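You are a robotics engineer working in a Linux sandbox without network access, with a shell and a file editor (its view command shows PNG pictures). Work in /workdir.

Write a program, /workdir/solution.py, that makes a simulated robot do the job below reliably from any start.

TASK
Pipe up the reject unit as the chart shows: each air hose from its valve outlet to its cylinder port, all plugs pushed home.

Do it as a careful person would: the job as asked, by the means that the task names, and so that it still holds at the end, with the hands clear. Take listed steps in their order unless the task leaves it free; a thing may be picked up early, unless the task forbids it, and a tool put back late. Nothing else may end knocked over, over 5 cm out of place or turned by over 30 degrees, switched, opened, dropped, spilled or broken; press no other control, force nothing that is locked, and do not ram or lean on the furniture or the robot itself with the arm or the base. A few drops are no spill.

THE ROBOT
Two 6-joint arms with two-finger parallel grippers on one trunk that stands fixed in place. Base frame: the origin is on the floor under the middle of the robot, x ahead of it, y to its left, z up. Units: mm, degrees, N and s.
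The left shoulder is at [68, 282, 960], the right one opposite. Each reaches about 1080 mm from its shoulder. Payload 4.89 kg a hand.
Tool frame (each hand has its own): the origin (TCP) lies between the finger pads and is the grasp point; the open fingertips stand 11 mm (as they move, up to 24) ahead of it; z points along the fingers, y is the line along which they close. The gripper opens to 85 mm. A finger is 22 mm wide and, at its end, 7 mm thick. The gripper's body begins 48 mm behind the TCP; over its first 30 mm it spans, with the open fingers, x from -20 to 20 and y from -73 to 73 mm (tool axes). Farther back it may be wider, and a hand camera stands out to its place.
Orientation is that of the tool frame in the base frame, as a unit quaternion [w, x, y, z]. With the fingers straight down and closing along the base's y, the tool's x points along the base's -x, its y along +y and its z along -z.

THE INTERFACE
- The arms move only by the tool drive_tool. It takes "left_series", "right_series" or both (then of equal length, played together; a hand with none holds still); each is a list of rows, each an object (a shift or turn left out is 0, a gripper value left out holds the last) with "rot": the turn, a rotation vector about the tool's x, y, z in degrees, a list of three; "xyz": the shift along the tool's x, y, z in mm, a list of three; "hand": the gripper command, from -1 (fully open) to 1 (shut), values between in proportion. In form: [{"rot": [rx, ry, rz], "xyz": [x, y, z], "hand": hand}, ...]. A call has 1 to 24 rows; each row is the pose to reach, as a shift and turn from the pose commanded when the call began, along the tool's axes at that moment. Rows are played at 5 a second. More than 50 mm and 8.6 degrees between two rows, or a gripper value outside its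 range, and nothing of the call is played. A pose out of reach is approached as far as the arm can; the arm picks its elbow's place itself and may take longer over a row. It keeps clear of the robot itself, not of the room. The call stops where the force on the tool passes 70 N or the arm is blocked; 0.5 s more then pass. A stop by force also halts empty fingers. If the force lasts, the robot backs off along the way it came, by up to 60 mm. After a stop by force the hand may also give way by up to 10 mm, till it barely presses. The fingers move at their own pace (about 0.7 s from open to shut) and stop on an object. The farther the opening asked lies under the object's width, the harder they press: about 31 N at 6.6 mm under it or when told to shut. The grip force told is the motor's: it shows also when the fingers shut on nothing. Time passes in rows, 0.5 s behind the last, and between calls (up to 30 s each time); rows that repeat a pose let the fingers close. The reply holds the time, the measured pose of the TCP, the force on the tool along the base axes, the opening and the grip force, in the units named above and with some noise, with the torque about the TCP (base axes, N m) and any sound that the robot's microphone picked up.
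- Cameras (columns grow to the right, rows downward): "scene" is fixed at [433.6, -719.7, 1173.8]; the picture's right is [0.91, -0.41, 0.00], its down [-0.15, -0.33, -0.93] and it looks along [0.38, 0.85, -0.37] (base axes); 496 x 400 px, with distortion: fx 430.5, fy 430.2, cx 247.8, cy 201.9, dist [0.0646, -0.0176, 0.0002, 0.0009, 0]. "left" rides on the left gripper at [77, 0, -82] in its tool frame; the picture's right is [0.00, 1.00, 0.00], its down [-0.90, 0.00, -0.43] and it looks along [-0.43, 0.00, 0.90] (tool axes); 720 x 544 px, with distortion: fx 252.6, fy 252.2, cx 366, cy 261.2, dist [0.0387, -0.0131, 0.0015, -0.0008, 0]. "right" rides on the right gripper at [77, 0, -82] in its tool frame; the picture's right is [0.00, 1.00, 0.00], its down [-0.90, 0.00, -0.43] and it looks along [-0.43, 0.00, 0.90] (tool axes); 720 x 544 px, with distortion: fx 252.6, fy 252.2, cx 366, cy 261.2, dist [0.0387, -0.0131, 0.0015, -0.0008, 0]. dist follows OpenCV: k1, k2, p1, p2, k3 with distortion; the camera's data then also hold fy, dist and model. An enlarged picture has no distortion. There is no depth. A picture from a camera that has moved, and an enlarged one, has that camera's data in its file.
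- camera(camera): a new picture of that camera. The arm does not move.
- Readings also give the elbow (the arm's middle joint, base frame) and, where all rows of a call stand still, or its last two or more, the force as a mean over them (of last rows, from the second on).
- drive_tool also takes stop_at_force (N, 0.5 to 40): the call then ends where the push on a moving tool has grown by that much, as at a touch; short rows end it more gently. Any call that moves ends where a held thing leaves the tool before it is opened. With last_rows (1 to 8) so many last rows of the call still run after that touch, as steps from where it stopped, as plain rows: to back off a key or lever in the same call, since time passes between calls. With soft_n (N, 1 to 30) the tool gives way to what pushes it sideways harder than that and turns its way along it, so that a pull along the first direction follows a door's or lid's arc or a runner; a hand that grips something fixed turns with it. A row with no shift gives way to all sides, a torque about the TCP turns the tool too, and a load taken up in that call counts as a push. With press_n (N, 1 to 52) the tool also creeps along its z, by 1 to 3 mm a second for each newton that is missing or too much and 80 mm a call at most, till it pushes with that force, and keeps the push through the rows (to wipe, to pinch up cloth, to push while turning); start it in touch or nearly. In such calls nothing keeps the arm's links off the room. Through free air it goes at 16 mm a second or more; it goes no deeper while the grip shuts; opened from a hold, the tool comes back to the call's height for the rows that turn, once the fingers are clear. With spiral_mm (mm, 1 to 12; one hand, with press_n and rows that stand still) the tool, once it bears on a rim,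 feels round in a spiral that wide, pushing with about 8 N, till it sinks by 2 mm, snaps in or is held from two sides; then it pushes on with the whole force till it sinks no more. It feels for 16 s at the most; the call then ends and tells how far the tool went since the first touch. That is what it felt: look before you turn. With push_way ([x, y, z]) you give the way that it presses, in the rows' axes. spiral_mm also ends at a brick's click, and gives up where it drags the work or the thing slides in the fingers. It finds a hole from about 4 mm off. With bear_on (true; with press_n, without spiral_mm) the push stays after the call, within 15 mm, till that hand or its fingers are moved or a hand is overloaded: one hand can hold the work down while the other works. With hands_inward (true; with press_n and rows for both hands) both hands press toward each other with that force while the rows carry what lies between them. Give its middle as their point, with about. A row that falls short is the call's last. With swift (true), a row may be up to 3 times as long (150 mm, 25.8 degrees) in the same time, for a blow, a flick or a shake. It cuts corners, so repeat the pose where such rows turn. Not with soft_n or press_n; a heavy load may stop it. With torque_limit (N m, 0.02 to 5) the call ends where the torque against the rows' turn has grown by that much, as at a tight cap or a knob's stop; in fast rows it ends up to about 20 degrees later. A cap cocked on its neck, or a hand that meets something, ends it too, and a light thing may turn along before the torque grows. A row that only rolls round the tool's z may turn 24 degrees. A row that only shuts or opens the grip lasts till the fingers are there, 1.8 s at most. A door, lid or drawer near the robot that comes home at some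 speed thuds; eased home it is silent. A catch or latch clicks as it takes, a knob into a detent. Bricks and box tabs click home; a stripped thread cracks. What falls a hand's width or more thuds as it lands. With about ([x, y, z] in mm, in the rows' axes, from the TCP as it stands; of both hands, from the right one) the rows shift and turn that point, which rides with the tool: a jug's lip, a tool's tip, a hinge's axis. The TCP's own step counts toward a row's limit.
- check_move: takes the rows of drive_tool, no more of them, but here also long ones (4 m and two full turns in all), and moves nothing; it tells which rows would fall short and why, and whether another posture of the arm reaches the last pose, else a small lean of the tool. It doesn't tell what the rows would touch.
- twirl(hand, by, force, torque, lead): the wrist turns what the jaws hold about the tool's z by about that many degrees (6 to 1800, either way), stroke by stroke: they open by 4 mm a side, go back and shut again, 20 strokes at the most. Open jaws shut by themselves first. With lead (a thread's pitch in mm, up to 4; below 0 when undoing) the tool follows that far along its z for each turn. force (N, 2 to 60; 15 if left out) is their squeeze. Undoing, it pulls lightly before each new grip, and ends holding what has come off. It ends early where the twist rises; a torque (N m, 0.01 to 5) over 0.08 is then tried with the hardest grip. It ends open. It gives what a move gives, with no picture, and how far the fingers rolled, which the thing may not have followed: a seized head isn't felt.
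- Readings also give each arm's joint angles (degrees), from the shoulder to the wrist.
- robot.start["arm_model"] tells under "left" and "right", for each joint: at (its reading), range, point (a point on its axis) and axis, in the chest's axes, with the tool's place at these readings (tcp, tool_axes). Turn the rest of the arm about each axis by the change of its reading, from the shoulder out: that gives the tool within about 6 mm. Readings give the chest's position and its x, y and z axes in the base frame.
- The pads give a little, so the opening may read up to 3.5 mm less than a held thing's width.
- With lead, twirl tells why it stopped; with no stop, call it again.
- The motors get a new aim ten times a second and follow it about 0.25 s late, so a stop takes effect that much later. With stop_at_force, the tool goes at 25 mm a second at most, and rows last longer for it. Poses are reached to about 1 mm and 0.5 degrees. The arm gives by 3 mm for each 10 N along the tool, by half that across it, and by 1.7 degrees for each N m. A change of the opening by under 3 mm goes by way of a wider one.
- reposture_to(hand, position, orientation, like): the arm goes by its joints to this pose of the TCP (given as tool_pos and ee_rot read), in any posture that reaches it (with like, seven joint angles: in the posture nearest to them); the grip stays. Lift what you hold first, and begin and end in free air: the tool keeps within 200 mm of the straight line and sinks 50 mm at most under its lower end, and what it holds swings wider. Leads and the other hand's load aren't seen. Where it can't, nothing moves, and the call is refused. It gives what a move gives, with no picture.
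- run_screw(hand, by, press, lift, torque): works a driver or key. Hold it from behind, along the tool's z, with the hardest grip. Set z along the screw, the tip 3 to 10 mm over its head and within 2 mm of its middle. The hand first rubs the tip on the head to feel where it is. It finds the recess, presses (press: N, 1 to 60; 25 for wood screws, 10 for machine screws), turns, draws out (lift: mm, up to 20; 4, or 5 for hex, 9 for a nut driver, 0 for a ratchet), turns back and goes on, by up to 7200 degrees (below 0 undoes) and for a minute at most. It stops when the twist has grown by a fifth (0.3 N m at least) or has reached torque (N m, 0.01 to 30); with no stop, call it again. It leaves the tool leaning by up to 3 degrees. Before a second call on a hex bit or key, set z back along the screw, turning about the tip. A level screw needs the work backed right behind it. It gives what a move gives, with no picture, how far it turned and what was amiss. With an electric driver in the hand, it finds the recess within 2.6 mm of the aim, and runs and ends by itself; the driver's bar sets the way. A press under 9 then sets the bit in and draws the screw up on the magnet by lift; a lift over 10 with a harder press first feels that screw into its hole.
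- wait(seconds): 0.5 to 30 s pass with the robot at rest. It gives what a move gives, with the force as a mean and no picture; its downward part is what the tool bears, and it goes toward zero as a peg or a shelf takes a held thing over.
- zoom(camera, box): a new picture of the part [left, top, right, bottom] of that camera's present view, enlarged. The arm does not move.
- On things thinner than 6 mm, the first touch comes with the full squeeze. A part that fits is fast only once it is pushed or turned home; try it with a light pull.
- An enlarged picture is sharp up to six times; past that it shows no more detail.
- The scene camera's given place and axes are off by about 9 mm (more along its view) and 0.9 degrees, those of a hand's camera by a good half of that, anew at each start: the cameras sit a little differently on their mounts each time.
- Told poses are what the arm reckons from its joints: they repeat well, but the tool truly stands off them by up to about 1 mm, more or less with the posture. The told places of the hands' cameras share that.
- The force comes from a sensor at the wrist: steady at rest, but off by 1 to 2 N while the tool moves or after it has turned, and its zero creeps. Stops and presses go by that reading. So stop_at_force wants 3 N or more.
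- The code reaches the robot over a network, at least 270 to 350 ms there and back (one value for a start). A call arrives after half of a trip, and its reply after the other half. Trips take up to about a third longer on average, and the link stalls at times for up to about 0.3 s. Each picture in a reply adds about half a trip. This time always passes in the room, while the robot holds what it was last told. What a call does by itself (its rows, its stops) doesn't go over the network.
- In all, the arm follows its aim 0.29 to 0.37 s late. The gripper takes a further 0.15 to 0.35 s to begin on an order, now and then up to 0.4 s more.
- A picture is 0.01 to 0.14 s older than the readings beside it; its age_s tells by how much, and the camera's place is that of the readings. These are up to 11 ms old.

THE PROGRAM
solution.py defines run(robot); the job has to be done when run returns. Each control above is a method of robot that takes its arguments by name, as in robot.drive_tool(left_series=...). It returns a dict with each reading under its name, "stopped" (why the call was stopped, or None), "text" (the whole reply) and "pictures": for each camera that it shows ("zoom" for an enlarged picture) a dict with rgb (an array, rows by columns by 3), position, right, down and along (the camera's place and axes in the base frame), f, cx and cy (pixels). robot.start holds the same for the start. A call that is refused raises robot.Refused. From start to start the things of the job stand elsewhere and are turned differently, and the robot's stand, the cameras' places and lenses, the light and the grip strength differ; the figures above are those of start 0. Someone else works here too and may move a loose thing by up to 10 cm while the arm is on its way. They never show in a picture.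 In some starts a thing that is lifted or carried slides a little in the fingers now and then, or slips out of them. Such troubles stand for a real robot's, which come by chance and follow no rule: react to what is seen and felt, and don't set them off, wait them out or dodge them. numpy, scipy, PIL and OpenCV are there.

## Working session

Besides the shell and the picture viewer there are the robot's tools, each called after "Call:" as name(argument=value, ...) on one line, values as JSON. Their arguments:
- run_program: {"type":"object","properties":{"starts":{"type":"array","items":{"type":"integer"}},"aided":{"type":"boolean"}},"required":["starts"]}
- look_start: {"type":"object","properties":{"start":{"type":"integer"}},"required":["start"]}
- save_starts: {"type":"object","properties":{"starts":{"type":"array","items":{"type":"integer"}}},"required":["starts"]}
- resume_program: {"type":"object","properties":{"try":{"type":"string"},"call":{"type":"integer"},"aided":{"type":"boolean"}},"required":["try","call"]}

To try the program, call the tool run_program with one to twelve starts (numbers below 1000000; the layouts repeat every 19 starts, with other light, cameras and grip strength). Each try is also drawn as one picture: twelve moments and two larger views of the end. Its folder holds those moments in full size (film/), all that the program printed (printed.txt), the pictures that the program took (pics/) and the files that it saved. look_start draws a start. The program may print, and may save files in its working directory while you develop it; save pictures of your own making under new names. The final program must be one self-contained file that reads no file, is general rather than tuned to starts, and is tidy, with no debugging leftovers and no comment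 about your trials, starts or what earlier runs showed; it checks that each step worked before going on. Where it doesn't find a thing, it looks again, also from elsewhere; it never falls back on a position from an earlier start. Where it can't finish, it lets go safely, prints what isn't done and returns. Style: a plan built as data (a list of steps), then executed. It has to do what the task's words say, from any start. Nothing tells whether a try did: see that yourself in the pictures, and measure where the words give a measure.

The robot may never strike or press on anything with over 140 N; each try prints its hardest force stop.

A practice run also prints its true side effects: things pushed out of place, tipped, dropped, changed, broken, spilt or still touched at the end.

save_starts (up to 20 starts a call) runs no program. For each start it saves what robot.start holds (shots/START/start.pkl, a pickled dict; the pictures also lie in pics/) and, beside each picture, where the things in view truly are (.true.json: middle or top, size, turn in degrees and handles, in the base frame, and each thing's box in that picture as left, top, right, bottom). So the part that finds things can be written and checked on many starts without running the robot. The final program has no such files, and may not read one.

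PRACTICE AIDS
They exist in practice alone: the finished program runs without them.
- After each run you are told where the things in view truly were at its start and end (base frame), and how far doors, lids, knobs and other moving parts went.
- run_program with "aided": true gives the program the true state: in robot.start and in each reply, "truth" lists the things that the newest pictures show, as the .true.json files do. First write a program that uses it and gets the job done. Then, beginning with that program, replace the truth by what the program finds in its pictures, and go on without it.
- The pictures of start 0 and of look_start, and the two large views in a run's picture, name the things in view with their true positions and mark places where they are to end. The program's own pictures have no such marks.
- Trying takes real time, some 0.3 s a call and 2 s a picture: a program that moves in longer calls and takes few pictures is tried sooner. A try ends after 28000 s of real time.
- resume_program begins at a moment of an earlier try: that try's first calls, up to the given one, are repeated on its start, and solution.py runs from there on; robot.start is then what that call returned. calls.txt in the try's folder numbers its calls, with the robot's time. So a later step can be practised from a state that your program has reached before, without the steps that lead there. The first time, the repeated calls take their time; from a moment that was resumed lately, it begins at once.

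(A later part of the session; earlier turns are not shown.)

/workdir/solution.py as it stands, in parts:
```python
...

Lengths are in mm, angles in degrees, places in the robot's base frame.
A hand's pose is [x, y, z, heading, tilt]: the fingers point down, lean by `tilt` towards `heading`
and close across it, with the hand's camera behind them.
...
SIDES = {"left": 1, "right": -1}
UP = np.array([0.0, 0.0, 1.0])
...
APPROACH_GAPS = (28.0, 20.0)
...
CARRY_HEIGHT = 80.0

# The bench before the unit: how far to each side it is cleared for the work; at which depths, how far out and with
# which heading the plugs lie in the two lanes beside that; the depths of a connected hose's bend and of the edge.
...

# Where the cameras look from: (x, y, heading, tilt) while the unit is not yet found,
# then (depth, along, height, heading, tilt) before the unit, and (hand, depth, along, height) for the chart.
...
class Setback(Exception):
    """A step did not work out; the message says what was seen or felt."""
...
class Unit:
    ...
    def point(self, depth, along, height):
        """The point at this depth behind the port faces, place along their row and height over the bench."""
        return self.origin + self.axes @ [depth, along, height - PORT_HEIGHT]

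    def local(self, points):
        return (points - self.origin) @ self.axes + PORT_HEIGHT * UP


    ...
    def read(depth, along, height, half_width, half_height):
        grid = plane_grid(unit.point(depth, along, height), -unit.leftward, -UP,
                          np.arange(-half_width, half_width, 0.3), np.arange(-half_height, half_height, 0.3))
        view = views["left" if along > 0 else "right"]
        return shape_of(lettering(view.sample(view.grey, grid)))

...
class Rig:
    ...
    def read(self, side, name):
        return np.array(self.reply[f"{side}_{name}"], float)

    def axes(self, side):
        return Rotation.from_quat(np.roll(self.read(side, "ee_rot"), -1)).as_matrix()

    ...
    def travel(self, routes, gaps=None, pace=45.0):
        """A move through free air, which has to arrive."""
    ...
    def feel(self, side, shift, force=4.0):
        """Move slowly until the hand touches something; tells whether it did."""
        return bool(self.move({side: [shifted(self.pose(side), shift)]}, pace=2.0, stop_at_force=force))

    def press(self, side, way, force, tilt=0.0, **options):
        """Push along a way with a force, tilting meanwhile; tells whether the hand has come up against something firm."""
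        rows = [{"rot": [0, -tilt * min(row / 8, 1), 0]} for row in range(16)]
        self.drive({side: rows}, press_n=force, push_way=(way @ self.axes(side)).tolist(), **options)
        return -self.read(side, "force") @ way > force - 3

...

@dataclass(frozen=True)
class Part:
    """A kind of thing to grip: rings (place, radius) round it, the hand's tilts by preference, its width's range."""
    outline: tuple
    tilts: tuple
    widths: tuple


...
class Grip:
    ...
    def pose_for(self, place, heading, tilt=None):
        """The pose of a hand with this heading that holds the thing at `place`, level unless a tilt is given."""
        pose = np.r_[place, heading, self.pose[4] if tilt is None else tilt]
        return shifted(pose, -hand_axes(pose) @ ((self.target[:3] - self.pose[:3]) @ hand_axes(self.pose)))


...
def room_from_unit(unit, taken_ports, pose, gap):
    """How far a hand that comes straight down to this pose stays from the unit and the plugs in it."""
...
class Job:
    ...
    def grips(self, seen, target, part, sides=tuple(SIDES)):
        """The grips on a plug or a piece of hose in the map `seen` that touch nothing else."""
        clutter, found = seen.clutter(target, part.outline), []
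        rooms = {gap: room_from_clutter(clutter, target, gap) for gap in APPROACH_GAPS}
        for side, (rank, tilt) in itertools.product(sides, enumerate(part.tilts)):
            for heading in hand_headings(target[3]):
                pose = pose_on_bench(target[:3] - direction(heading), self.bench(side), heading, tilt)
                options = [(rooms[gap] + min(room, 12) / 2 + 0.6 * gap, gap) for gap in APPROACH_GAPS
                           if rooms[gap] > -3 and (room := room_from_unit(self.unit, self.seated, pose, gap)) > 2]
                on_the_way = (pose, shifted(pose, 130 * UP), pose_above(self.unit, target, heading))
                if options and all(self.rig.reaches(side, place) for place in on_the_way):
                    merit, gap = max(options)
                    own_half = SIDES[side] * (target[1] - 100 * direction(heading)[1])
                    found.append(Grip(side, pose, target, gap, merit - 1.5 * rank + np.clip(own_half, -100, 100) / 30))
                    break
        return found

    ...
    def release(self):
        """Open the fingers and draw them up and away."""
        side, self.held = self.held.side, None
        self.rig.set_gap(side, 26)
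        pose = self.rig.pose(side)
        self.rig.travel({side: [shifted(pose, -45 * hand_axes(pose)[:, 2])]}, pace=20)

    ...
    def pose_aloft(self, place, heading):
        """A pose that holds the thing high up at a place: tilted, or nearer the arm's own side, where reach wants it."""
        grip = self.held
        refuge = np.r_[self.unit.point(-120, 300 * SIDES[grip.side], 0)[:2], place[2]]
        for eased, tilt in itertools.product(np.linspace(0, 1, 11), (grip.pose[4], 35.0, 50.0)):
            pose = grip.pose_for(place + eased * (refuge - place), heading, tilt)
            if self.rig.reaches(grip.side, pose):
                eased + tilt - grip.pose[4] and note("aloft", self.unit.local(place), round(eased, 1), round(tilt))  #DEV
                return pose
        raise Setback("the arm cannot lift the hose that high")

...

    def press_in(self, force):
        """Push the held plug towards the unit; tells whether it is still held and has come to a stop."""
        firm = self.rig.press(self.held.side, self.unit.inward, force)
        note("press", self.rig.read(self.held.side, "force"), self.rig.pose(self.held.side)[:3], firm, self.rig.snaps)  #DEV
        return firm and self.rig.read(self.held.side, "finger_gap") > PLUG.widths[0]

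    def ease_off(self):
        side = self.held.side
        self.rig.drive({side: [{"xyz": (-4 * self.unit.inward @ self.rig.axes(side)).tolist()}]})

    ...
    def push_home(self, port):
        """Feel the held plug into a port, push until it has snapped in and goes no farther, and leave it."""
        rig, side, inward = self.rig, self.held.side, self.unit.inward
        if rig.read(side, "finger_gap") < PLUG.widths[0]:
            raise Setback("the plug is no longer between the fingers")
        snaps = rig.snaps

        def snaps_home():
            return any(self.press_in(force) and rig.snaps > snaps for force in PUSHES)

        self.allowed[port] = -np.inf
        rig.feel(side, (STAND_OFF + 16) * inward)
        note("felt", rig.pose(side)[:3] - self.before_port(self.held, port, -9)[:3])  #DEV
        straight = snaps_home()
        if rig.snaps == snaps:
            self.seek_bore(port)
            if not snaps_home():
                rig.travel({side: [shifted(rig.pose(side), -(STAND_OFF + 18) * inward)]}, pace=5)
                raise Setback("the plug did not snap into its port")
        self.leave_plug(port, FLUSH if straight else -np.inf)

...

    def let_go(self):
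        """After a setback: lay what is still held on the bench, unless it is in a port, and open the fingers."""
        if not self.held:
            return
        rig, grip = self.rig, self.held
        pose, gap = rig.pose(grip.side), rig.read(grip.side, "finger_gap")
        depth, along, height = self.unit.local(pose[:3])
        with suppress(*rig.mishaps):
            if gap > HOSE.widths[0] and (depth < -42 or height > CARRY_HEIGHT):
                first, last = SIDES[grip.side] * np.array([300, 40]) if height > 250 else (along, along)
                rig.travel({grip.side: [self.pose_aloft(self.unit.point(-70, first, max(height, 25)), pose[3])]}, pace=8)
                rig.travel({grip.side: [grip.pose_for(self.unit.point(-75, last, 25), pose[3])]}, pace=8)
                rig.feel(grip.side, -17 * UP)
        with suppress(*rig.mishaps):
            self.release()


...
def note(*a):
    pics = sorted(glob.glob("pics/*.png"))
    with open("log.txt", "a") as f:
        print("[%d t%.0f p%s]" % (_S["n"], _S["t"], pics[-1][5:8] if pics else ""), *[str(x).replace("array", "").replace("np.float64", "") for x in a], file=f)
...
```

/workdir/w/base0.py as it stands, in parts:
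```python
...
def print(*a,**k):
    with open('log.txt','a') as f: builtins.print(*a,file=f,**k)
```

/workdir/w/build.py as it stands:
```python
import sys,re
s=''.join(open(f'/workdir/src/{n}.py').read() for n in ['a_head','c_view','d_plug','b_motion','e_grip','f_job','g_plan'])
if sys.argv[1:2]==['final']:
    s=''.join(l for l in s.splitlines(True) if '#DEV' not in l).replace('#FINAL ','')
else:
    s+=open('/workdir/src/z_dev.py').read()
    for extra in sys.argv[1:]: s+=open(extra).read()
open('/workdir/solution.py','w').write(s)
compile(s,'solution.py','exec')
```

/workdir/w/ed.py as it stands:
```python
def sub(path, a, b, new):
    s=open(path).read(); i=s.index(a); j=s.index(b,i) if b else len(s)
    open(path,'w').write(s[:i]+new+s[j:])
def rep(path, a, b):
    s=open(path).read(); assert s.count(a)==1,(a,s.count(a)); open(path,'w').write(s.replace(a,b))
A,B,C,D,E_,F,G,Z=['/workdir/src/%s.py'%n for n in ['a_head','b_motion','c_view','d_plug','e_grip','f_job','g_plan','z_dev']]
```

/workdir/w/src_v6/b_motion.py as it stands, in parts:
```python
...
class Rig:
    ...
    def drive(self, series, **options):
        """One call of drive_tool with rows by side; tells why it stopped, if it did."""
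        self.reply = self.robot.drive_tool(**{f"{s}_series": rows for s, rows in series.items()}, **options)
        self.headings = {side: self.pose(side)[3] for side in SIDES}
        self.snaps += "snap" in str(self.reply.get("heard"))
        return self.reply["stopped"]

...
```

View /workdir/w/m.png

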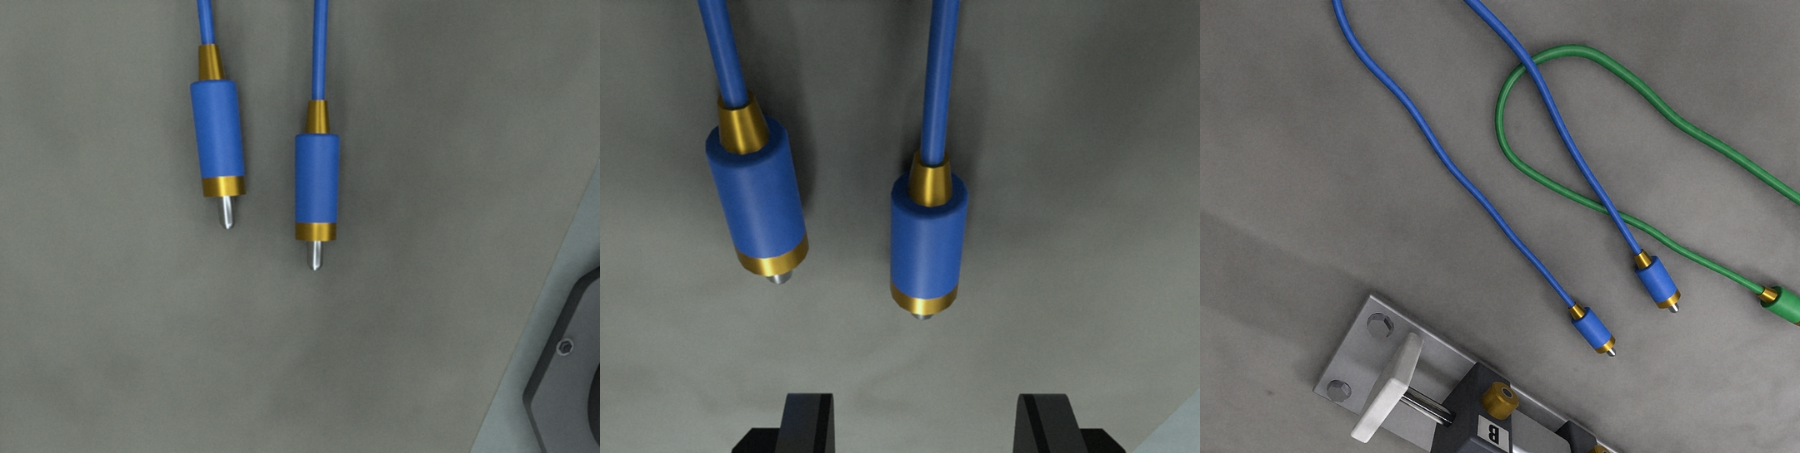

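```bash
cd /workdir; grep -h "\] hose" runs/039_start*/log.txt runs/031_start{38,39,40,42,45,47,49}/log.txt | awk '{print $(NF-1), $NF}' | sort | uniq -c | tr '\n' ';'; python3 - <<'E'
exec(open('w/ed.py').read())
sub(E_,'    """A kind of thing to grip','@dataclass\nclass Grip','''    """A kind of thing to grip.

    `outline` holds rings (place, radius) round it, `tilts` the hand's tilts by preference, `widths` the range of the
    gap when it is held, and `room` the least room that the fingers must have from its neighbours.
    """
    outline: tuple
    tilts: tuple
    widths: tuple
    room: float


PLUG = Part(outline=((18, 9.5), (-17, 11), (-42, 9)), tilts=(25.0, 35.0, 15.0, 0.0), widths=(11.0, 15.5), room=-3.0)
HOSE = Part(outline=((24, 9), (-24, 9)), tilts=(0.0, 15.0, 25.0), widths=(1.2, 9.0), room=1.5)


''')
rep(F,'''                options = [(rooms[gap] + min(room, 12) / 2 + 0.6 * gap, gap) for gap in APPROACH_GAPS
                           if rooms[gap] > -3 and (room := room_from_unit(self.unit, self.seated, pose, gap)) > 2]''',
'''                options = [(rooms[gap] + min(room, 12) / 2 + 0.4 * gap, gap) for gap in gaps
                           if (room := room_from_unit(self.unit, self.seated, pose, gap)) > 2]''')
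rep(F,'''        for side, (rank, tilt) in itertools''','''        gaps = [gap for gap in APPROACH_GAPS if rooms[gap] > part.room]
        for side, (rank, tilt) in itertools''')
E
python3 w/build.py final; awk 'length>120{print FILENAME": "FNR": "length}' solution.py; python3 -m pyflakes solution.py; python3 - <<'E'
import ast,re
s=open('/workdir/solution.py').read()
t=ast.parse(s)
names=[n.name for n in ast.walk(t) if isinstance(n,(ast.FunctionDef,ast.ClassDef))]+[x.id for n in t.body if isinstance(n,ast.Assign) for x in n.targets if isinstance(x,ast.Name)]+['itertools','suppress','dataclass','partial','Callable','cKDTree','Rotation','linear_sum_assignment']
print([n for n in names if len(re.findall(r'\b'+n+r'\b',s))<2], len(s.splitlines()))
print([l for l in s.splitlines() if re.search(r'note\(|truth|DEV|FINAL',l)])
for f in ast.walk(t):
    if isinstance(f,ast.FunctionDef):
        loads={n.id for n in ast.walk(f) if isinstance(n,ast.Name) and isinstance(n.ctx,ast.Load)}
        st={n.id for n in ast.walk(f) if isinstance(n,ast.Name) and isinstance(n.ctx,ast.Store)}|{a.arg for a in f.args.args}
        u=st-loads-{'_','self'}
        if u: print(f.name,u)
E
```

```text
      3 20.0 21;      1 28.0 24;      1 28.0 25;      1 28.0 26;      3 28.0 27;      7 28.0 29;     12 28.0 30;     23 28.0 31;     10 28.0 32;      1 28.0 34;solution.py: 638: 122
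solution.py: 1139: 121
solution.py: 1282: 121
[] 1331
[]
python3.13: No module named pyflakes
```

```bash
cd /workdir; python3 - <<'E'
exec(open('w/ed.py').read())
rep(B,'"""Push along a way with a force, tilting meanwhile; tells whether the hand has come up against something firm."""','"""Push along a way with a force, tilting meanwhile; gives the force that the hand meets in the end."""')
rep(B,'return -self.read(side, "force") @ way > force - 3','return -self.read(side, "force") @ way')
sub(F,'    def press_in(self','    def ease_off','''    def check_hold(self):
        if self.rig.read(self.held.side, "finger_gap") < PLUG.widths[0]:
            raise Setback("the plug is no longer between the fingers")

    def press_in(self, force):
        """Push the held plug towards the unit; tells whether it has come to a stop."""
        self.check_hold()
        met = self.rig.press(self.held.side, self.unit.inward, force)
        note("press", self.rig.read(self.held.side, "force"), self.rig.pose(self.held.side)[:3], met > FIRM, self.rig.snaps)  #DEV
        self.check_hold()
        return met > FIRM

''')
rep(F,'''        if rig.read(side, "finger_gap") < PLUG.widths[0]:
            raise Setback("the plug is no longer between the fingers")
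        snaps = rig.snaps
''','''        snaps = rig.snaps
''')
rep(F,'''        self.allowed[port] = -np.inf
''','''        self.check_hold()
        self.allowed[port] = -np.inf
''')
rep(F,'"""A pose that holds the thing high up at a place: tilted, or nearer the arm\'s own side, where reach wants it."""','"""A pose that holds the thing up at a place; to be in reach it may tilt, or shift to the arm\'s own side."""')
sub(F,'    def let_go(self)',None,'''    def put_down(self):
        """Lay what is held on the bench; from high up on a slant, so that the hose comes to lie along the unit."""
        rig, unit, grip = self.rig, self.unit, self.held
        pose = rig.pose(grip.side)
        _, along, height = unit.local(pose[:3])
        first, last = SIDES[grip.side] * np.array([300, 40]) if height > 250 else (along, along)
        rig.travel({grip.side: [self.pose_aloft(unit.point(-70, first, max(height, 25)), pose[3])]}, pace=8)
        rig.travel({grip.side: [grip.pose_for(unit.point(-75, last, 25), pose[3])]}, pace=8)
        rig.feel(grip.side, -17 * UP)

    def let_go(self):
        """After a setback: put down what is still held, unless it is in a port, and open the fingers."""
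        if not self.held:
            return
        rig, side = self.rig, self.held.side
        depth, _, height = self.unit.local(rig.pose(side)[:3])
        if rig.read(side, "finger_gap") > HOSE.widths[0] and (depth < -42 or height > CARRY_HEIGHT):
            with suppress(*rig.mishaps):
                self.put_down()
        with suppress(*rig.mishaps):
            self.release()

''')
sub(A,'# The bench before the unit:','# Where the cameras look from','''# The bench, in the unit's axes.
WORK_ZONE = 270.0             # how far to each side of the middle it is cleared for the work
LANES = (-115.0, 0.0)         # depths of the two lanes on each side in which hoses wait
LANE_ENDS = (520.0, 555.0)    # how far out their plugs may lie
LANE_HEADING = 80.0           # and which way those point
BEND_DEPTH = -205.0           # depth of the bend of a connected hose
BENCH_EDGE = -243.0

# Plugging in.
STAND_OFF = 10.0              # the gap from which a plug is felt into its port
PUSHES = (15.0, 20.0)         # N, tried in turn
FIRM = 12.0                   # N, more than a plug that still slides in its port resists with
FLUSH = 1.0                   # how far a plug that is home may seem to stand out
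CREEP = 0.6                   # and by how much that may grow before it is pushed again

''')
rep(A,'''
Lengths are in mm''','''
The hand cameras find the unit and read its labels and the chart. The hoses that lie in the way are laid out beside
the unit. Then each plug is picked up, pushed into its port until it snaps home, and looked at. The steps are listed
in `survey_plan` and `piping_plan`, each with its check, and `execute` works through them.

Lengths are in mm''')
E
python3 w/build.py final; awk 'length>120{print FILENAME": "FNR": "length}' solution.py; python3 - <<'E'
import re
s=open('/workdir/solution.py').read()
print(re.findall(r'\n\n\n\n+.*',s)[:5], [m for m in re.findall(r'(\n+)# -{20}',s)], repr(s[-60:]))
E
sed -n '/---- bringing a plug/,/def hand_over/p;/def pose_aloft/,/def arch_to/p;/---- plugging in/,/def inspect/p' solution.py
```

```text
['\n\n\n\n# ---------------------------------------------------------------- the plan'] ['\n\n\n', '\n\n\n', '\n\n\n', '\n\n\n', '\n\n\n', '\n\n\n', '\n\n', '\n\n\n', '\n\n\n\n'] 'se "Done: all hoses are connected and all plugs are home.")\n'
    # ---- bringing a plug to its port

    def fetch_plug(self, colour, port, attempt):
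        """Get a plug of this hose into a hand that can take it to the port; gives the loose plugs as they lay."""
        for _ in range(3):
            plugs, anchor = self.find_plugs(colour, attempt), self.anchor(colour)
            try:
                self.pick_plug(colour, plugs, port)
            except Blocked:
                if anchor is None:
                    self.stow(colour, plugs)
                else:
                    self.replug(colour, anchor, plugs)
                continue
            if self.serves(self.held, port):
                return plugs
            self.hand_over(colour, port, anchor)
        raise Setback("no plug of it could be gripped")

    def anchor(self, colour):
        """The port in which one end of a hose sits, or None."""
        return next((port for port in self.chart[colour] if port in self.seated), None)

    def hand_over(self, colour, port, anchor):
    def pose_aloft(self, place, heading):
        """A pose that holds the thing up at a place; to be in reach it may tilt, or shift to the arm's own side."""
        grip = self.held
        refuge = np.r_[self.unit.point(-120, 300 * SIDES[grip.side], 0)[:2], place[2]]
        for eased, tilt in itertools.product(np.linspace(0, 1, 11), (grip.pose[4], 35.0, 50.0)):
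            pose = grip.pose_for(place + eased * (refuge - place), heading, tilt)
            if self.rig.reaches(grip.side, pose):
                return pose
        raise Setback("the arm cannot lift the hose that high")

    def hoist_to(self, colour, port, far_end):
        """Lift a hose by the held plug till its far end hangs, land that in the open and go down before a port."""
        rig, unit, grip, along = self.rig, self.unit, self.held, PORT_PLACES[port]
        obstacles = cKDTree(np.vstack([self.other_hoses(colour), far_end]))
        places = [unit.point(depth, along + out * SIDES[grip.side], 0)
                  for out in (270, 245, 295, 220) for depth in (-100, -80, -120)]
        landing = max(places, key=lambda place: min(obstacles.query(place)[0], 70))
        front, ahead = unit.point(-50, along, 0), HANGING_BACK * unit.inward

        def over(place, share):
            return self.pose_aloft(place + share * HANGING_HOSE * UP, unit.heading)

        start, lift_off = shifted(rig.pose(grip.side), CLEAR_HEIGHT * UP), over(far_end + ahead, 0.85)
        legs = ((16, start, lift_off),
                (8, over(far_end + ahead, 1.22), over(landing + ahead, 1.22), over(landing + ahead, 1.0)),
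                (8, over(0.65 * landing + 0.35 * front + ahead / 2, 0.85), over(0.2 * landing + 0.8 * front, 0.6),
                 over(front, 0.35), self.before_port(grip, port)))
        for pace, *route in legs:
            rig.travel({grip.side: route}, pace=pace)

    def arch_to(self, pose):
    # ---- plugging in

    def check_hold(self):
        if self.rig.read(self.held.side, "finger_gap") < PLUG.widths[0]:
            raise Setback("the plug is no longer between the fingers")

    def press_in(self, force):
        """Push the held plug towards the unit; tells whether it has come to a stop."""
        self.check_hold()
        met = self.rig.press(self.held.side, self.unit.inward, force)
        self.check_hold()
        return met > FIRM

    def ease_off(self):
        side = self.held.side
        self.rig.drive({side: [{"xyz": (-4 * self.unit.inward @ self.rig.axes(side)).tolist()}]})

    def seek_bore(self, port):
        """Feel round for the bore with a plug that sits askew in the fingers, then tilt it into line."""
        rig, side, inward = self.rig, self.held.side, self.unit.inward
        self.ease_off()
        rig.press(side, inward, PUSHES[0], spiral_mm=6)
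        rise = (rig.pose(side) - self.before_port(self.held, port))[2]
        mouth = (self.unit.ports[port] - rig.pose(side)[:3]) @ rig.axes(side)
        rig.press(side, inward, PUSHES[0] / 2, float(np.clip(np.degrees(rise / BARREL), -12, 12)), about=mouth.tolist())

    def push_home(self, port):
        """Feel the held plug into a port, push until it has snapped in and goes no farther, and leave it."""
        rig, side, inward = self.rig, self.held.side, self.unit.inward
        snaps = rig.snaps

        def snaps_home():
            return any(self.press_in(force) and rig.snaps > snaps for force in PUSHES)

        self.check_hold()
        self.allowed[port] = -np.inf
        rig.feel(side, (STAND_OFF + 16) * inward)
        straight = snaps_home()
        if rig.snaps == snaps:
            self.seek_bore(port)
            if not snaps_home():
                rig.travel({side: [shifted(rig.pose(side), -(STAND_OFF + 18) * inward)]}, pace=5)
                raise Setback("the plug did not snap into its port")
        self.leave_plug(port, FLUSH if straight else -np.inf)

    def press_again(self, port):
        """Grip a plug anew that went in askew or seems to stand out, and push it to its stop."""
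        self.pick_seated(port)
        if not any(self.press_in(force) for force in PUSHES):
            raise Setback("the plug did not come to a stop in its port")
        self.leave_plug(port, 2.5 * FLUSH)

    def leave_plug(self, port, limit):
        """Let go of a plug and look at it: if it stands out by less than `limit`, it is home until it creeps out."""
        self.ease_off()
        self.release()
        self.inspect()
        if self.seated.get(port, np.inf) < limit:
            self.allowed[port] = max(self.seated[port] + CREEP, FLUSH)

    def inspect(self):
```

```bash
cd /workdir; python3 - <<'E'
import glob
for f in sorted(glob.glob('src/[a-g]_*.py')):
    s=open(f).read().strip('\n')
    open(f,'w').write(('' if 'a_head' in f else '\n\n')+s+'\n')
E
python3 w/build.py final; python3 - <<'E'
import re
s=open('/workdir/solution.py').read()
print(re.findall(r'\n\n\n\n+.*',s)[:5], set(re.findall(r'(\n+)# -{20}',s)))
E
rm -rf w/src_v7; cp -r src w/src_v7; cp solution.py w/final_v7.py
```

```text
[] {'\n\n\n'}
```

Call:
run_program(starts=[2014,2015,2016,2018,2019,2021,2022,2023,2025,2026,2028,2031])

```text
start 2014: the program ran to its end; ended at 794 s after 300 calls; force stops 0; side effects: none; picture: runs/041_start2014/film.png
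truly, at the start (base frame, mm): red air hose middle [779.0, 389.0, 743.0]; red hose plug middle [794.0, 274.0, 747.0], turned -162.0 degrees; red hose plug middle [836.0, 288.0, 747.0], turned -162.0 degrees; yellow air hose middle [689.0, 189.0, 743.0]; yellow hose plug middle [725.0, 79.0, 747.0], turned -151.0 degrees; yellow hose plug middle [763.0, 100.0, 747.0], turned -151.0 degrees; blue air hose middle [807.0, -234.0, 743.0]; blue hose plug middle [798.0, -118.0, 747.0], turned -7.0 degrees; blue hose plug middle [842.0, -123.0, 747.0], turned -7.0 degrees; green air hose middle [673.0, -290.0, 743.0]; green hose plug middle [689.0, -175.0, 747.0], turned -19.0 degrees; green hose plug middle [731.0, -190.0, 747.0], turned -19.0 degrees
truly, at the end (base frame, mm): red air hose middle [745.0, 203.0, 764.0]; red hose plug middle [850.0, 125.0, 788.0], turned -90.0 degrees; red hose plug middle [850.0, 290.0, 788.0], turned -90.0 degrees; yellow air hose middle [769.0, -20.0, 770.0]; yellow hose plug middle [850.0, -110.0, 788.0], turned 90.0 degrees; yellow hose plug middle [850.0, 75.0, 788.0], turned -90.0 degrees; blue air hose middle [763.0, 116.0, 765.0]; blue hose plug middle [850.0, 25.0, 788.0], turned -90.0 degrees; blue hose plug middle [850.0, 210.0, 788.0], turned -90.0 degrees; green air hose middle [745.0, -101.0, 765.0]; green hose plug middle [850.0, -25.0, 788.0], turned -90.0 degrees; green hose plug middle [850.0, -190.0, 788.0], turned -90.0 degrees
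Done: all hoses are connected and all plugs are home.

start 2015: the program ran to its end; ended at 928 s after 323 calls; force stops 0; side effects: none; picture: runs/041_start2015/film.png
truly, at the start (base frame, mm): red air hose middle [814.0, 198.0, 743.0]; red hose plug middle [798.0, 82.0, 747.0], turned -177.0 degrees; red hose plug middle [842.0, 84.0, 747.0], turned -177.0 degrees; yellow air hose middle [738.0, 246.0, 743.0]; yellow hose plug middle [677.0, 147.0, 747.0], turned 160.0 degrees; yellow hose plug middle [719.0, 132.0, 747.0], turned 160.0 degrees; blue air hose middle [845.0, -149.0, 765.0]; blue hose plug middle [794.0, -53.0, 747.0], turned 21.0 degrees; blue hose plug middle [835.0, -37.0, 747.0], turned 21.0 degrees; green air hose middle [747.0, -317.0, 743.0]; green hose plug middle [696.0, -213.0, 747.0], turned 15.0 degrees; green hose plug middle [739.0, -201.0, 747.0], turned 15.0 degrees
truly, at the end (base frame, mm): red air hose middle [745.0, 162.0, 769.0]; red hose plug middle [850.0, 240.0, 787.0], turned 90.0 degrees; red hose plug middle [849.0, 75.0, 787.0], turned -90.0 degrees; yellow air hose middle [767.0, -68.0, 771.0]; yellow hose plug middle [850.0, -160.0, 788.0], turned 90.0 degrees; yellow hose plug middle [850.0, 25.0, 788.0], turned -89.0 degrees; blue air hose middle [750.0, 53.0, 766.0]; blue hose plug middle [850.0, 160.0, 788.0], turned 91.0 degrees; blue hose plug middle [849.0, -25.0, 787.0], turned -86.0 degrees; green air hose middle [755.0, -154.0, 770.0]; green hose plug middle [850.0, -240.0, 788.0], turned -91.0 degrees; green hose plug middle [849.0, -75.0, 787.0], turned -89.0 degrees
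plug the blue hose into its valve outlet: the plug did not snap into its port
Done: all hoses are connected and all plugs are home.

start 2016: the program ran to its end; ended at 788 s after 284 calls; force stops 0; side effects: none; picture: runs/041_start2016/film.png
truly, at the start (base frame, mm): red air hose middle [665.0, 224.0, 743.0]; red hose plug middle [678.0, 108.0, 747.0], turned -163.0 degrees; red hose plug middle [719.0, 121.0, 747.0], turned -163.0 degrees; yellow air hose middle [791.0, 358.0, 743.0]; yellow hose plug middle [746.0, 251.0, 747.0], turned 168.0 degrees; yellow hose plug middle [789.0, 242.0, 747.0], turned 168.0 degrees; blue air hose middle [766.0, -161.0, 743.0]; blue hose plug middle [739.0, -48.0, 747.0], turned 1.0 degrees; blue hose plug middle [783.0, -45.0, 747.0], turned 2.0 degrees; green air hose middle [730.0, -262.0, 743.0]; green hose plug middle [679.0, -159.0, 747.0], turned 17.0 degrees; green hose plug middle [720.0, -146.0, 747.0], turned 10.0 degrees
truly, at the end (base frame, mm): red air hose middle [695.0, 154.0, 765.0]; red hose plug middle [800.0, 75.0, 788.0], turned -90.0 degrees; red hose plug middle [800.0, 240.0, 788.0], turned -90.0 degrees; yellow air hose middle [717.0, -69.0, 772.0]; yellow hose plug middle [800.0, -160.0, 788.0], turned 91.0 degrees; yellow hose plug middle [800.0, 25.0, 788.0], turned -89.0 degrees; blue air hose middle [714.0, 67.0, 765.0]; blue hose plug middle [800.0, -25.0, 788.0], turned -90.0 degrees; blue hose plug middle [800.0, 160.0, 789.0], turned -90.0 degrees; green air hose middle [696.0, -159.0, 773.0]; green hose plug middle [800.0, -240.0, 788.0], turned 90.0 degrees; green hose plug middle [800.0, -75.0, 788.0], turned -90.0 degrees
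Done: all hoses are connected and all plugs are home.

start 2018: the program ran to its end; ended at 780 s after 282 calls; force stops 0; side effects: none; picture: runs/041_start2018/film.png
truly, at the start (base frame, mm): red air hose middle [796.0, 215.0, 743.0]; red hose plug middle [786.0, 100.0, 747.0], turned -178.0 degrees; red hose plug middle [829.0, 103.0, 747.0], turned -173.0 degrees; yellow air hose middle [712.0, 305.0, 743.0]; yellow hose plug middle [687.0, 188.0, 747.0], turned 177.0 degrees; yellow hose plug middle [729.0, 194.0, 747.0], turned 175.0 degrees; blue air hose middle [739.0, -199.0, 743.0]; blue hose plug middle [781.0, -90.0, 747.0], turned -32.0 degrees; blue hose plug middle [818.0, -114.0, 747.0], turned -32.0 degrees; green air hose middle [690.0, -258.0, 744.0]; green hose plug middle [678.0, -142.0, 747.0], turned -6.0 degrees; green hose plug middle [722.0, -147.0, 747.0], turned -6.0 degrees
truly, at the end (base frame, mm): red air hose middle [745.0, 154.0, 764.0]; red hose plug middle [850.0, 75.0, 788.0], turned -90.0 degrees; red hose plug middle [850.0, 240.0, 788.0], turned -90.0 degrees; yellow air hose middle [767.0, -69.0, 772.0]; yellow hose plug middle [850.0, -160.0, 788.0], turned 90.0 degrees; yellow hose plug middle [850.0, 25.0, 788.0], turned -90.0 degrees; blue air hose middle [763.0, 66.0, 764.0]; blue hose plug middle [850.0, -25.0, 788.0], turned -90.0 degrees; blue hose plug middle [850.0, 160.0, 788.0], turned -90.0 degrees; green air hose middle [746.0, -160.0, 772.0]; green hose plug middle [850.0, -240.0, 788.0], turned 91.0 degrees; green hose plug middle [849.0, -75.0, 787.0], turned -89.0 degrees
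Done: all hoses are connected and all plugs are home.

start 2019: the program ran to its end; ended at 761 s after 284 calls; force stops 0; side effects: none; picture: runs/041_start2019/film.png
truly, at the start (base frame, mm): red air hose middle [677.0, 75.0, 744.0]; red hose plug middle [623.0, -27.0, 747.0], turned 165.0 degrees; red hose plug middle [664.0, -41.0, 747.0], turned 162.0 degrees; yellow air hose middle [699.0, 137.0, 743.0]; yellow hose plug middle [670.0, 26.0, 747.0], turned 176.0 degrees; yellow hose plug middle [709.0, 20.0, 747.0], turned 172.0 degrees; blue air hose middle [711.0, -244.0, 743.0]; blue hose plug middle [630.0, -160.0, 747.0], turned 35.0 degrees; blue hose plug middle [667.0, -137.0, 747.0], turned 32.0 degrees; green air hose middle [746.0, -368.0, 744.0]; green hose plug middle [671.0, -274.0, 747.0], turned 30.0 degrees; green hose plug middle [727.0, -254.0, 747.0], turned 21.0 degrees
truly, at the end (base frame, mm): red air hose middle [695.0, 55.0, 764.0]; red hose plug middle [800.0, -25.0, 788.0], turned -90.0 degrees; red hose plug middle [800.0, 140.0, 788.0], turned -90.0 degrees; yellow air hose middle [718.0, -168.0, 771.0]; yellow hose plug middle [800.0, -260.0, 788.0], turned 89.0 degrees; yellow hose plug middle [800.0, -75.0, 788.0], turned -89.0 degrees; blue air hose middle [714.0, -34.0, 765.0]; blue hose plug middle [800.0, -125.0, 788.0], turned -90.0 degrees; blue hose plug middle [800.0, 60.0, 789.0], turned -89.0 degrees; green air hose middle [697.0, -262.0, 771.0]; green hose plug middle [800.0, -340.0, 788.0], turned 91.0 degrees; green hose plug middle [800.0, -175.0, 788.0], turned -90.0 degrees
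Done: all hoses are connected and all plugs are home.

start 2021: the program ran to its end; ended at 791 s after 283 calls; force stops 0; side effects: none; picture: runs/041_start2021/film.png
truly, at the start (base frame, mm): red air hose middle [834.0, 270.0, 743.0]; red hose plug middle [779.0, 169.0, 747.0], turned 160.0 degrees; red hose plug middle [819.0, 154.0, 747.0], turned 160.0 degrees; yellow air hose middle [727.0, 180.0, 743.0]; yellow hose plug middle [732.0, 63.0, 747.0], turned -167.0 degrees; yellow hose plug middle [774.0, 73.0, 747.0], turned -167.0 degrees; blue air hose middle [741.0, -183.0, 743.0]; blue hose plug middle [661.0, -93.0, 747.0], turned 16.0 degrees; blue hose plug middle [703.0, -82.0, 747.0], turned 16.0 degrees; green air hose middle [714.0, -346.0, 743.0]; green hose plug middle [699.0, -231.0, 747.0], turned -3.0 degrees; green hose plug middle [743.0, -234.0, 747.0], turned -3.0 degrees
truly, at the end (base frame, mm): red air hose middle [745.0, 152.0, 764.0]; red hose plug middle [850.0, 75.0, 788.0], turned -90.0 degrees; red hose plug middle [850.0, 240.0, 788.0], turned -90.0 degrees; yellow air hose middle [768.0, -69.0, 770.0]; yellow hose plug middle [850.0, -160.0, 788.0], turned 90.0 degrees; yellow hose plug middle [850.0, 25.0, 788.0], turned -89.0 degrees; blue air hose middle [764.0, 70.0, 765.0]; blue hose plug middle [850.0, -25.0, 788.0], turned -90.0 degrees; blue hose plug middle [850.0, 160.0, 788.0], turned -90.0 degrees; green air hose middle [745.0, -153.0, 766.0]; green hose plug middle [850.0, -75.0, 788.0], turned -90.0 degrees; green hose plug middle [850.0, -240.0, 788.0], turned -91.0 degrees
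Done: all hoses are connected and all plugs are home.

start 2022: the program ran to its end; ended at 816 s after 299 calls; force stops 0; side effects: none; picture: runs/041_start2022/film.png
truly, at the start (base frame, mm): red air hose middle [838.0, 294.0, 743.0]; red hose plug middle [797.0, 185.0, 747.0], turned 170.0 degrees; red hose plug middle [840.0, 177.0, 747.0], turned 170.0 degrees; yellow air hose middle [689.0, 308.0, 743.0]; yellow hose plug middle [682.0, 192.0, 747.0], turned -173.0 degrees; yellow hose plug middle [725.0, 197.0, 747.0], turned -173.0 degrees; blue air hose middle [801.0, -275.0, 743.0]; blue hose plug middle [764.0, -165.0, 747.0], turned 7.0 degrees; blue hose plug middle [808.0, -159.0, 747.0], turned 7.0 degrees; green air hose middle [724.0, -276.0, 743.0]; green hose plug middle [659.0, -180.0, 747.0], turned 23.0 degrees; green hose plug middle [700.0, -163.0, 747.0], turned 23.0 degrees
truly, at the end (base frame, mm): red air hose middle [745.0, 104.0, 764.0]; red hose plug middle [850.0, 25.0, 788.0], turned -90.0 degrees; red hose plug middle [850.0, 190.0, 788.0], turned -90.0 degrees; yellow air hose middle [763.0, -116.0, 767.0]; yellow hose plug middle [850.0, -25.0, 788.0], turned -90.0 degrees; yellow hose plug middle [850.0, -210.0, 788.0], turned -90.0 degrees; blue air hose middle [763.0, 17.0, 764.0]; blue hose plug middle [850.0, -75.0, 788.0], turned -90.0 degrees; blue hose plug middle [850.0, 110.0, 788.0], turned -90.0 degrees; green air hose middle [747.0, -213.0, 771.0]; green hose plug middle [850.0, -290.0, 788.0], turned 90.0 degrees; green hose plug middle [850.0, -125.0, 789.0], turned -90.0 degrees
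Done: all hoses are connected and all plugs are home.

start 2023: the program ran to its end; ended at 793 s after 285 calls; force stops 0; side effects: none; picture: runs/041_start2023/film.png
truly, at the start (base frame, mm): red air hose middle [808.0, 336.0, 743.0]; red hose plug middle [744.0, 241.0, 747.0], turned 151.0 degrees; red hose plug middle [782.0, 220.0, 747.0], turned 151.0 degrees; yellow air hose middle [650.0, 228.0, 743.0]; yellow hose plug middle [689.0, 119.0, 747.0], turned -149.0 degrees; yellow hose plug middle [727.0, 141.0, 747.0], turned -149.0 degrees; blue air hose middle [674.0, -150.0, 743.0]; blue hose plug middle [701.0, -36.0, 747.0], turned -25.0 degrees; blue hose plug middle [742.0, -55.0, 747.0], turned -25.0 degrees; green air hose middle [651.0, -259.0, 744.0]; green hose plug middle [674.0, -144.0, 747.0], turned -20.0 degrees; green hose plug middle [714.0, -162.0, 747.0], turned -22.0 degrees
truly, at the end (base frame, mm): red air hose middle [696.0, 151.0, 763.0]; red hose plug middle [800.0, 75.0, 788.0], turned -90.0 degrees; red hose plug middle [800.0, 240.0, 788.0], turned -90.0 degrees; yellow air hose middle [713.0, -64.0, 766.0]; yellow hose plug middle [800.0, 25.0, 788.0], turned -90.0 degrees; yellow hose plug middle [800.0, -160.0, 788.0], turned -90.0 degrees; blue air hose middle [721.0, 68.0, 767.0]; blue hose plug middle [800.0, 160.0, 789.0], turned -90.0 degrees; blue hose plug middle [800.0, -25.0, 788.0], turned -90.0 degrees; green air hose middle [698.0, -164.0, 770.0]; green hose plug middle [800.0, -240.0, 788.0], turned 90.0 degrees; green hose plug middle [800.0, -75.0, 788.0], turned -90.0 degrees
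Done: all hoses are connected and all plugs are home.

start 2025: the program ran to its end; ended at 779 s after 284 calls; force stops 0; side effects: none; picture: runs/041_start2025/film.png
truly, at the start (base frame, mm): red air hose middle [775.0, 109.0, 743.0]; red hose plug middle [731.0, 1.0, 747.0], turned 168.0 degrees; red hose plug middle [773.0, -8.0, 747.0], turned 168.0 degrees; yellow air hose middle [715.0, 190.0, 743.0]; yellow hose plug middle [688.0, 77.0, 747.0], turned 177.0 degrees; yellow hose plug middle [732.0, 74.0, 747.0], turned 177.0 degrees; blue air hose middle [705.0, -260.0, 744.0]; blue hose plug middle [748.0, -149.0, 747.0], turned -30.0 degrees; blue hose plug middle [783.0, -177.0, 747.0], turned -34.0 degrees; green air hose middle [726.0, -282.0, 745.0]; green hose plug middle [645.0, -199.0, 747.0], turned 33.0 degrees; green hose plug middle [682.0, -173.0, 747.0], turned 35.0 degrees
truly, at the end (base frame, mm): red air hose middle [695.0, 104.0, 765.0]; red hose plug middle [800.0, 25.0, 788.0], turned -89.0 degrees; red hose plug middle [800.0, 190.0, 788.0], turned -90.0 degrees; yellow air hose middle [714.0, -115.0, 765.0]; yellow hose plug middle [800.0, -25.0, 788.0], turned -89.0 degrees; yellow hose plug middle [800.0, -210.0, 788.0], turned -90.0 degrees; blue air hose middle [718.0, 20.0, 767.0]; blue hose plug middle [800.0, -75.0, 788.0], turned 90.0 degrees; blue hose plug middle [800.0, 110.0, 788.0], turned -90.0 degrees; green air hose middle [695.0, -204.0, 764.0]; green hose plug middle [800.0, -125.0, 788.0], turned -90.0 degrees; green hose plug middle [800.0, -290.0, 788.0], turned -90.0 degrees
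Done: all hoses are connected and all plugs are home.

start 2026: the program ran to its end; ended at 771 s after 284 calls; force stops 0; side effects: none; picture: runs/041_start2026/film.png
truly, at the start (base frame, mm): red air hose middle [720.0, 204.0, 743.0]; red hose plug middle [654.0, 105.0, 747.0], turned -180.0 degrees; red hose plug middle [697.0, 105.0, 747.0], turned -180.0 degrees; yellow air hose middle [676.0, 329.0, 743.0]; yellow hose plug middle [657.0, 214.0, 747.0], turned -179.0 degrees; yellow hose plug middle [701.0, 215.0, 747.0], turned -179.0 degrees; blue air hose middle [721.0, -316.0, 744.0]; blue hose plug middle [721.0, -200.0, 747.0], turned -12.0 degrees; blue hose plug middle [765.0, -208.0, 747.0], turned -11.0 degrees; green air hose middle [686.0, -243.0, 743.0]; green hose plug middle [640.0, -136.0, 747.0], turned 12.0 degrees; green hose plug middle [683.0, -127.0, 747.0], turned 12.0 degrees
truly, at the end (base frame, mm): red air hose middle [701.0, 152.0, 772.0]; red hose plug middle [800.0, 240.0, 788.0], turned 90.0 degrees; red hose plug middle [800.0, 75.0, 788.0], turned -90.0 degrees; yellow air hose middle [714.0, -66.0, 765.0]; yellow hose plug middle [800.0, 25.0, 788.0], turned -90.0 degrees; yellow hose plug middle [800.0, -160.0, 788.0], turned -89.0 degrees; blue air hose middle [713.0, 67.0, 765.0]; blue hose plug middle [800.0, -25.0, 788.0], turned -90.0 degrees; blue hose plug middle [800.0, 160.0, 788.0], turned -90.0 degrees; green air hose middle [695.0, -156.0, 764.0]; green hose plug middle [800.0, -75.0, 788.0], turned -90.0 degrees; green hose plug middle [800.0, -240.0, 788.0], turned -90.0 degrees
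Done: all hoses are connected and all plugs are home.

start 2028: the program ran to its end; ended at 896 s after 317 calls; force stops 0; side effects: none; picture: runs/041_start2028/film.png
truly, at the start (base frame, mm): red air hose middle [582.0, 187.0, 742.0]; red hose plug middle [606.0, 73.0, 747.0], turned -157.0 degrees; red hose plug middle [646.0, 90.0, 747.0], turned -157.0 degrees; yellow air hose middle [782.0, 236.0, 743.0]; yellow hose plug middle [733.0, 132.0, 747.0], turned 164.0 degrees; yellow hose plug middle [775.0, 119.0, 747.0], turned 164.0 degrees; blue air hose middle [630.0, -192.0, 744.0]; blue hose plug middle [644.0, -78.0, 747.0], turned -23.0 degrees; blue hose plug middle [688.0, -89.0, 747.0], turned -17.0 degrees; green air hose middle [602.0, -259.0, 745.0]; green hose plug middle [646.0, -154.0, 747.0], turned -34.0 degrees; green hose plug middle [685.0, -177.0, 747.0], turned -33.0 degrees
truly, at the end (base frame, mm): red air hose middle [695.0, 155.0, 765.0]; red hose plug middle [800.0, 75.0, 788.0], turned -90.0 degrees; red hose plug middle [800.0, 240.0, 788.0], turned -89.0 degrees; yellow air hose middle [717.0, -68.0, 773.0]; yellow hose plug middle [800.0, -160.0, 789.0], turned 91.0 degrees; yellow hose plug middle [800.0, 25.0, 788.0], turned -90.0 degrees; blue air hose middle [718.0, 67.0, 769.0]; blue hose plug middle [800.0, 160.0, 788.0], turned -79.0 degrees; blue hose plug middle [800.0, -25.0, 788.0], turned -91.0 degrees; green air hose middle [696.0, -162.0, 774.0]; green hose plug middle [800.0, -240.0, 788.0], turned 90.0 degrees; green hose plug middle [800.0, -75.0, 789.0], turned -90.0 degrees
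Done: all hoses are connected and all plugs are home.

start 2031: the program ran to its end; ended at 826 s after 307 calls; force stops 0; side effects: none; picture: runs/041_start2031/film.png
truly, at the start (base frame, mm): red air hose middle [802.0, 323.0, 743.0]; red hose plug middle [748.0, 221.0, 747.0], turned 160.0 degrees; red hose plug middle [788.0, 206.0, 747.0], turned 160.0 degrees; yellow air hose middle [645.0, 352.0, 743.0]; yellow hose plug middle [636.0, 236.0, 747.0], turned -173.0 degrees; yellow hose plug middle [680.0, 242.0, 747.0], turned -173.0 degrees; blue air hose middle [657.0, -191.0, 743.0]; blue hose plug middle [644.0, -75.0, 747.0], turned -5.0 degrees; blue hose plug middle [688.0, -78.0, 747.0], turned -5.0 degrees; green air hose middle [707.0, -257.0, 743.0]; green hose plug middle [701.0, -141.0, 747.0], turned -8.0 degrees; green hose plug middle [745.0, -147.0, 747.0], turned -8.0 degrees
truly, at the end (base frame, mm): red air hose middle [695.0, 151.0, 765.0]; red hose plug middle [800.0, 75.0, 788.0], turned -90.0 degrees; red hose plug middle [800.0, 240.0, 788.0], turned -90.0 degrees; yellow air hose middle [713.0, -67.0, 766.0]; yellow hose plug middle [800.0, 25.0, 788.0], turned -90.0 degrees; yellow hose plug middle [800.0, -160.0, 788.0], turned -90.0 degrees; blue air hose middle [714.0, 67.0, 764.0]; blue hose plug middle [800.0, -25.0, 788.0], turned -90.0 degrees; blue hose plug middle [800.0, 160.0, 788.0], turned -90.0 degrees; green air hose middle [696.0, -162.0, 769.0]; green hose plug middle [800.0, -240.0, 787.0], turned 91.0 degrees; green hose plug middle [800.0, -75.0, 788.0], turned -90.0 degrees
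Done: all hoses are connected and all plugs are home.
```

```bash
cd /workdir; python3 - <<'E'
import cv2,numpy as np,glob
rows=[]
for s in (2015,2028):
    Z=sorted(glob.glob('runs/041_start%d/pics/*zoom.png'%s))[-2:]
    L=sorted(glob.glob('runs/041_start%d/pics/*left.png'%s))[-1:]
    rows.append(np.hstack([cv2.resize(cv2.imread(f),(600,453)) for f in Z[::-1]+L]))
cv2.imwrite('w/m.png',np.vstack(rows))
E
ls runs/041_start2015/pics | grep png | grep "^1[1-9]"| tr '\n' ' '; sed -n 94,135p runs/041_start2015/calls.txt | tr '\n' ';' | sed 's/drive_tool/d/g'
```

```text
115_zoom.png 122_left.png 123_right.png 125_left.png 126_right.png 128_zoom.png 131_zoom.png 165_zoom.png 168_zoom.png 170_left.png 171_right.png 173_zoom.png 175_zoom.png 199_zoom.png 94 258.7 s d;95 259.0 s camera;96 259.6 s camera;97 267.0 s d;98 267.4 s zoom;99 272.3 s d;100 272.7 s zoom;101 274.6 s d;102 278.2 s d;103 279.5 s d;104 281.3 s d;105 285.9 s d;106 290.3 s d;107 295.4 s d;108 300.5 s d;109 305.6 s d;110 310.7 s d;111 316.6 s d;112 322.4 s d;113 328.3 s d;114 331.4 s d;115 335.6 s d;116 339.9 s d;117 341.2 s d;118 353.3 s d;119 356.0 s d;120 357.2 s d;121 358.5 s d;122 361.2 s d;123 363.5 s d;124 365.8 s d;125 369.1 s d;126 371.0 s d;127 372.9 s d;128 376.8 s d;129 377.1 s zoom;130 379.4 s d;131 379.8 s zoom;132 383.4 s d;133 383.8 s camera;134 384.3 s camera;135 389.9 s d;
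```

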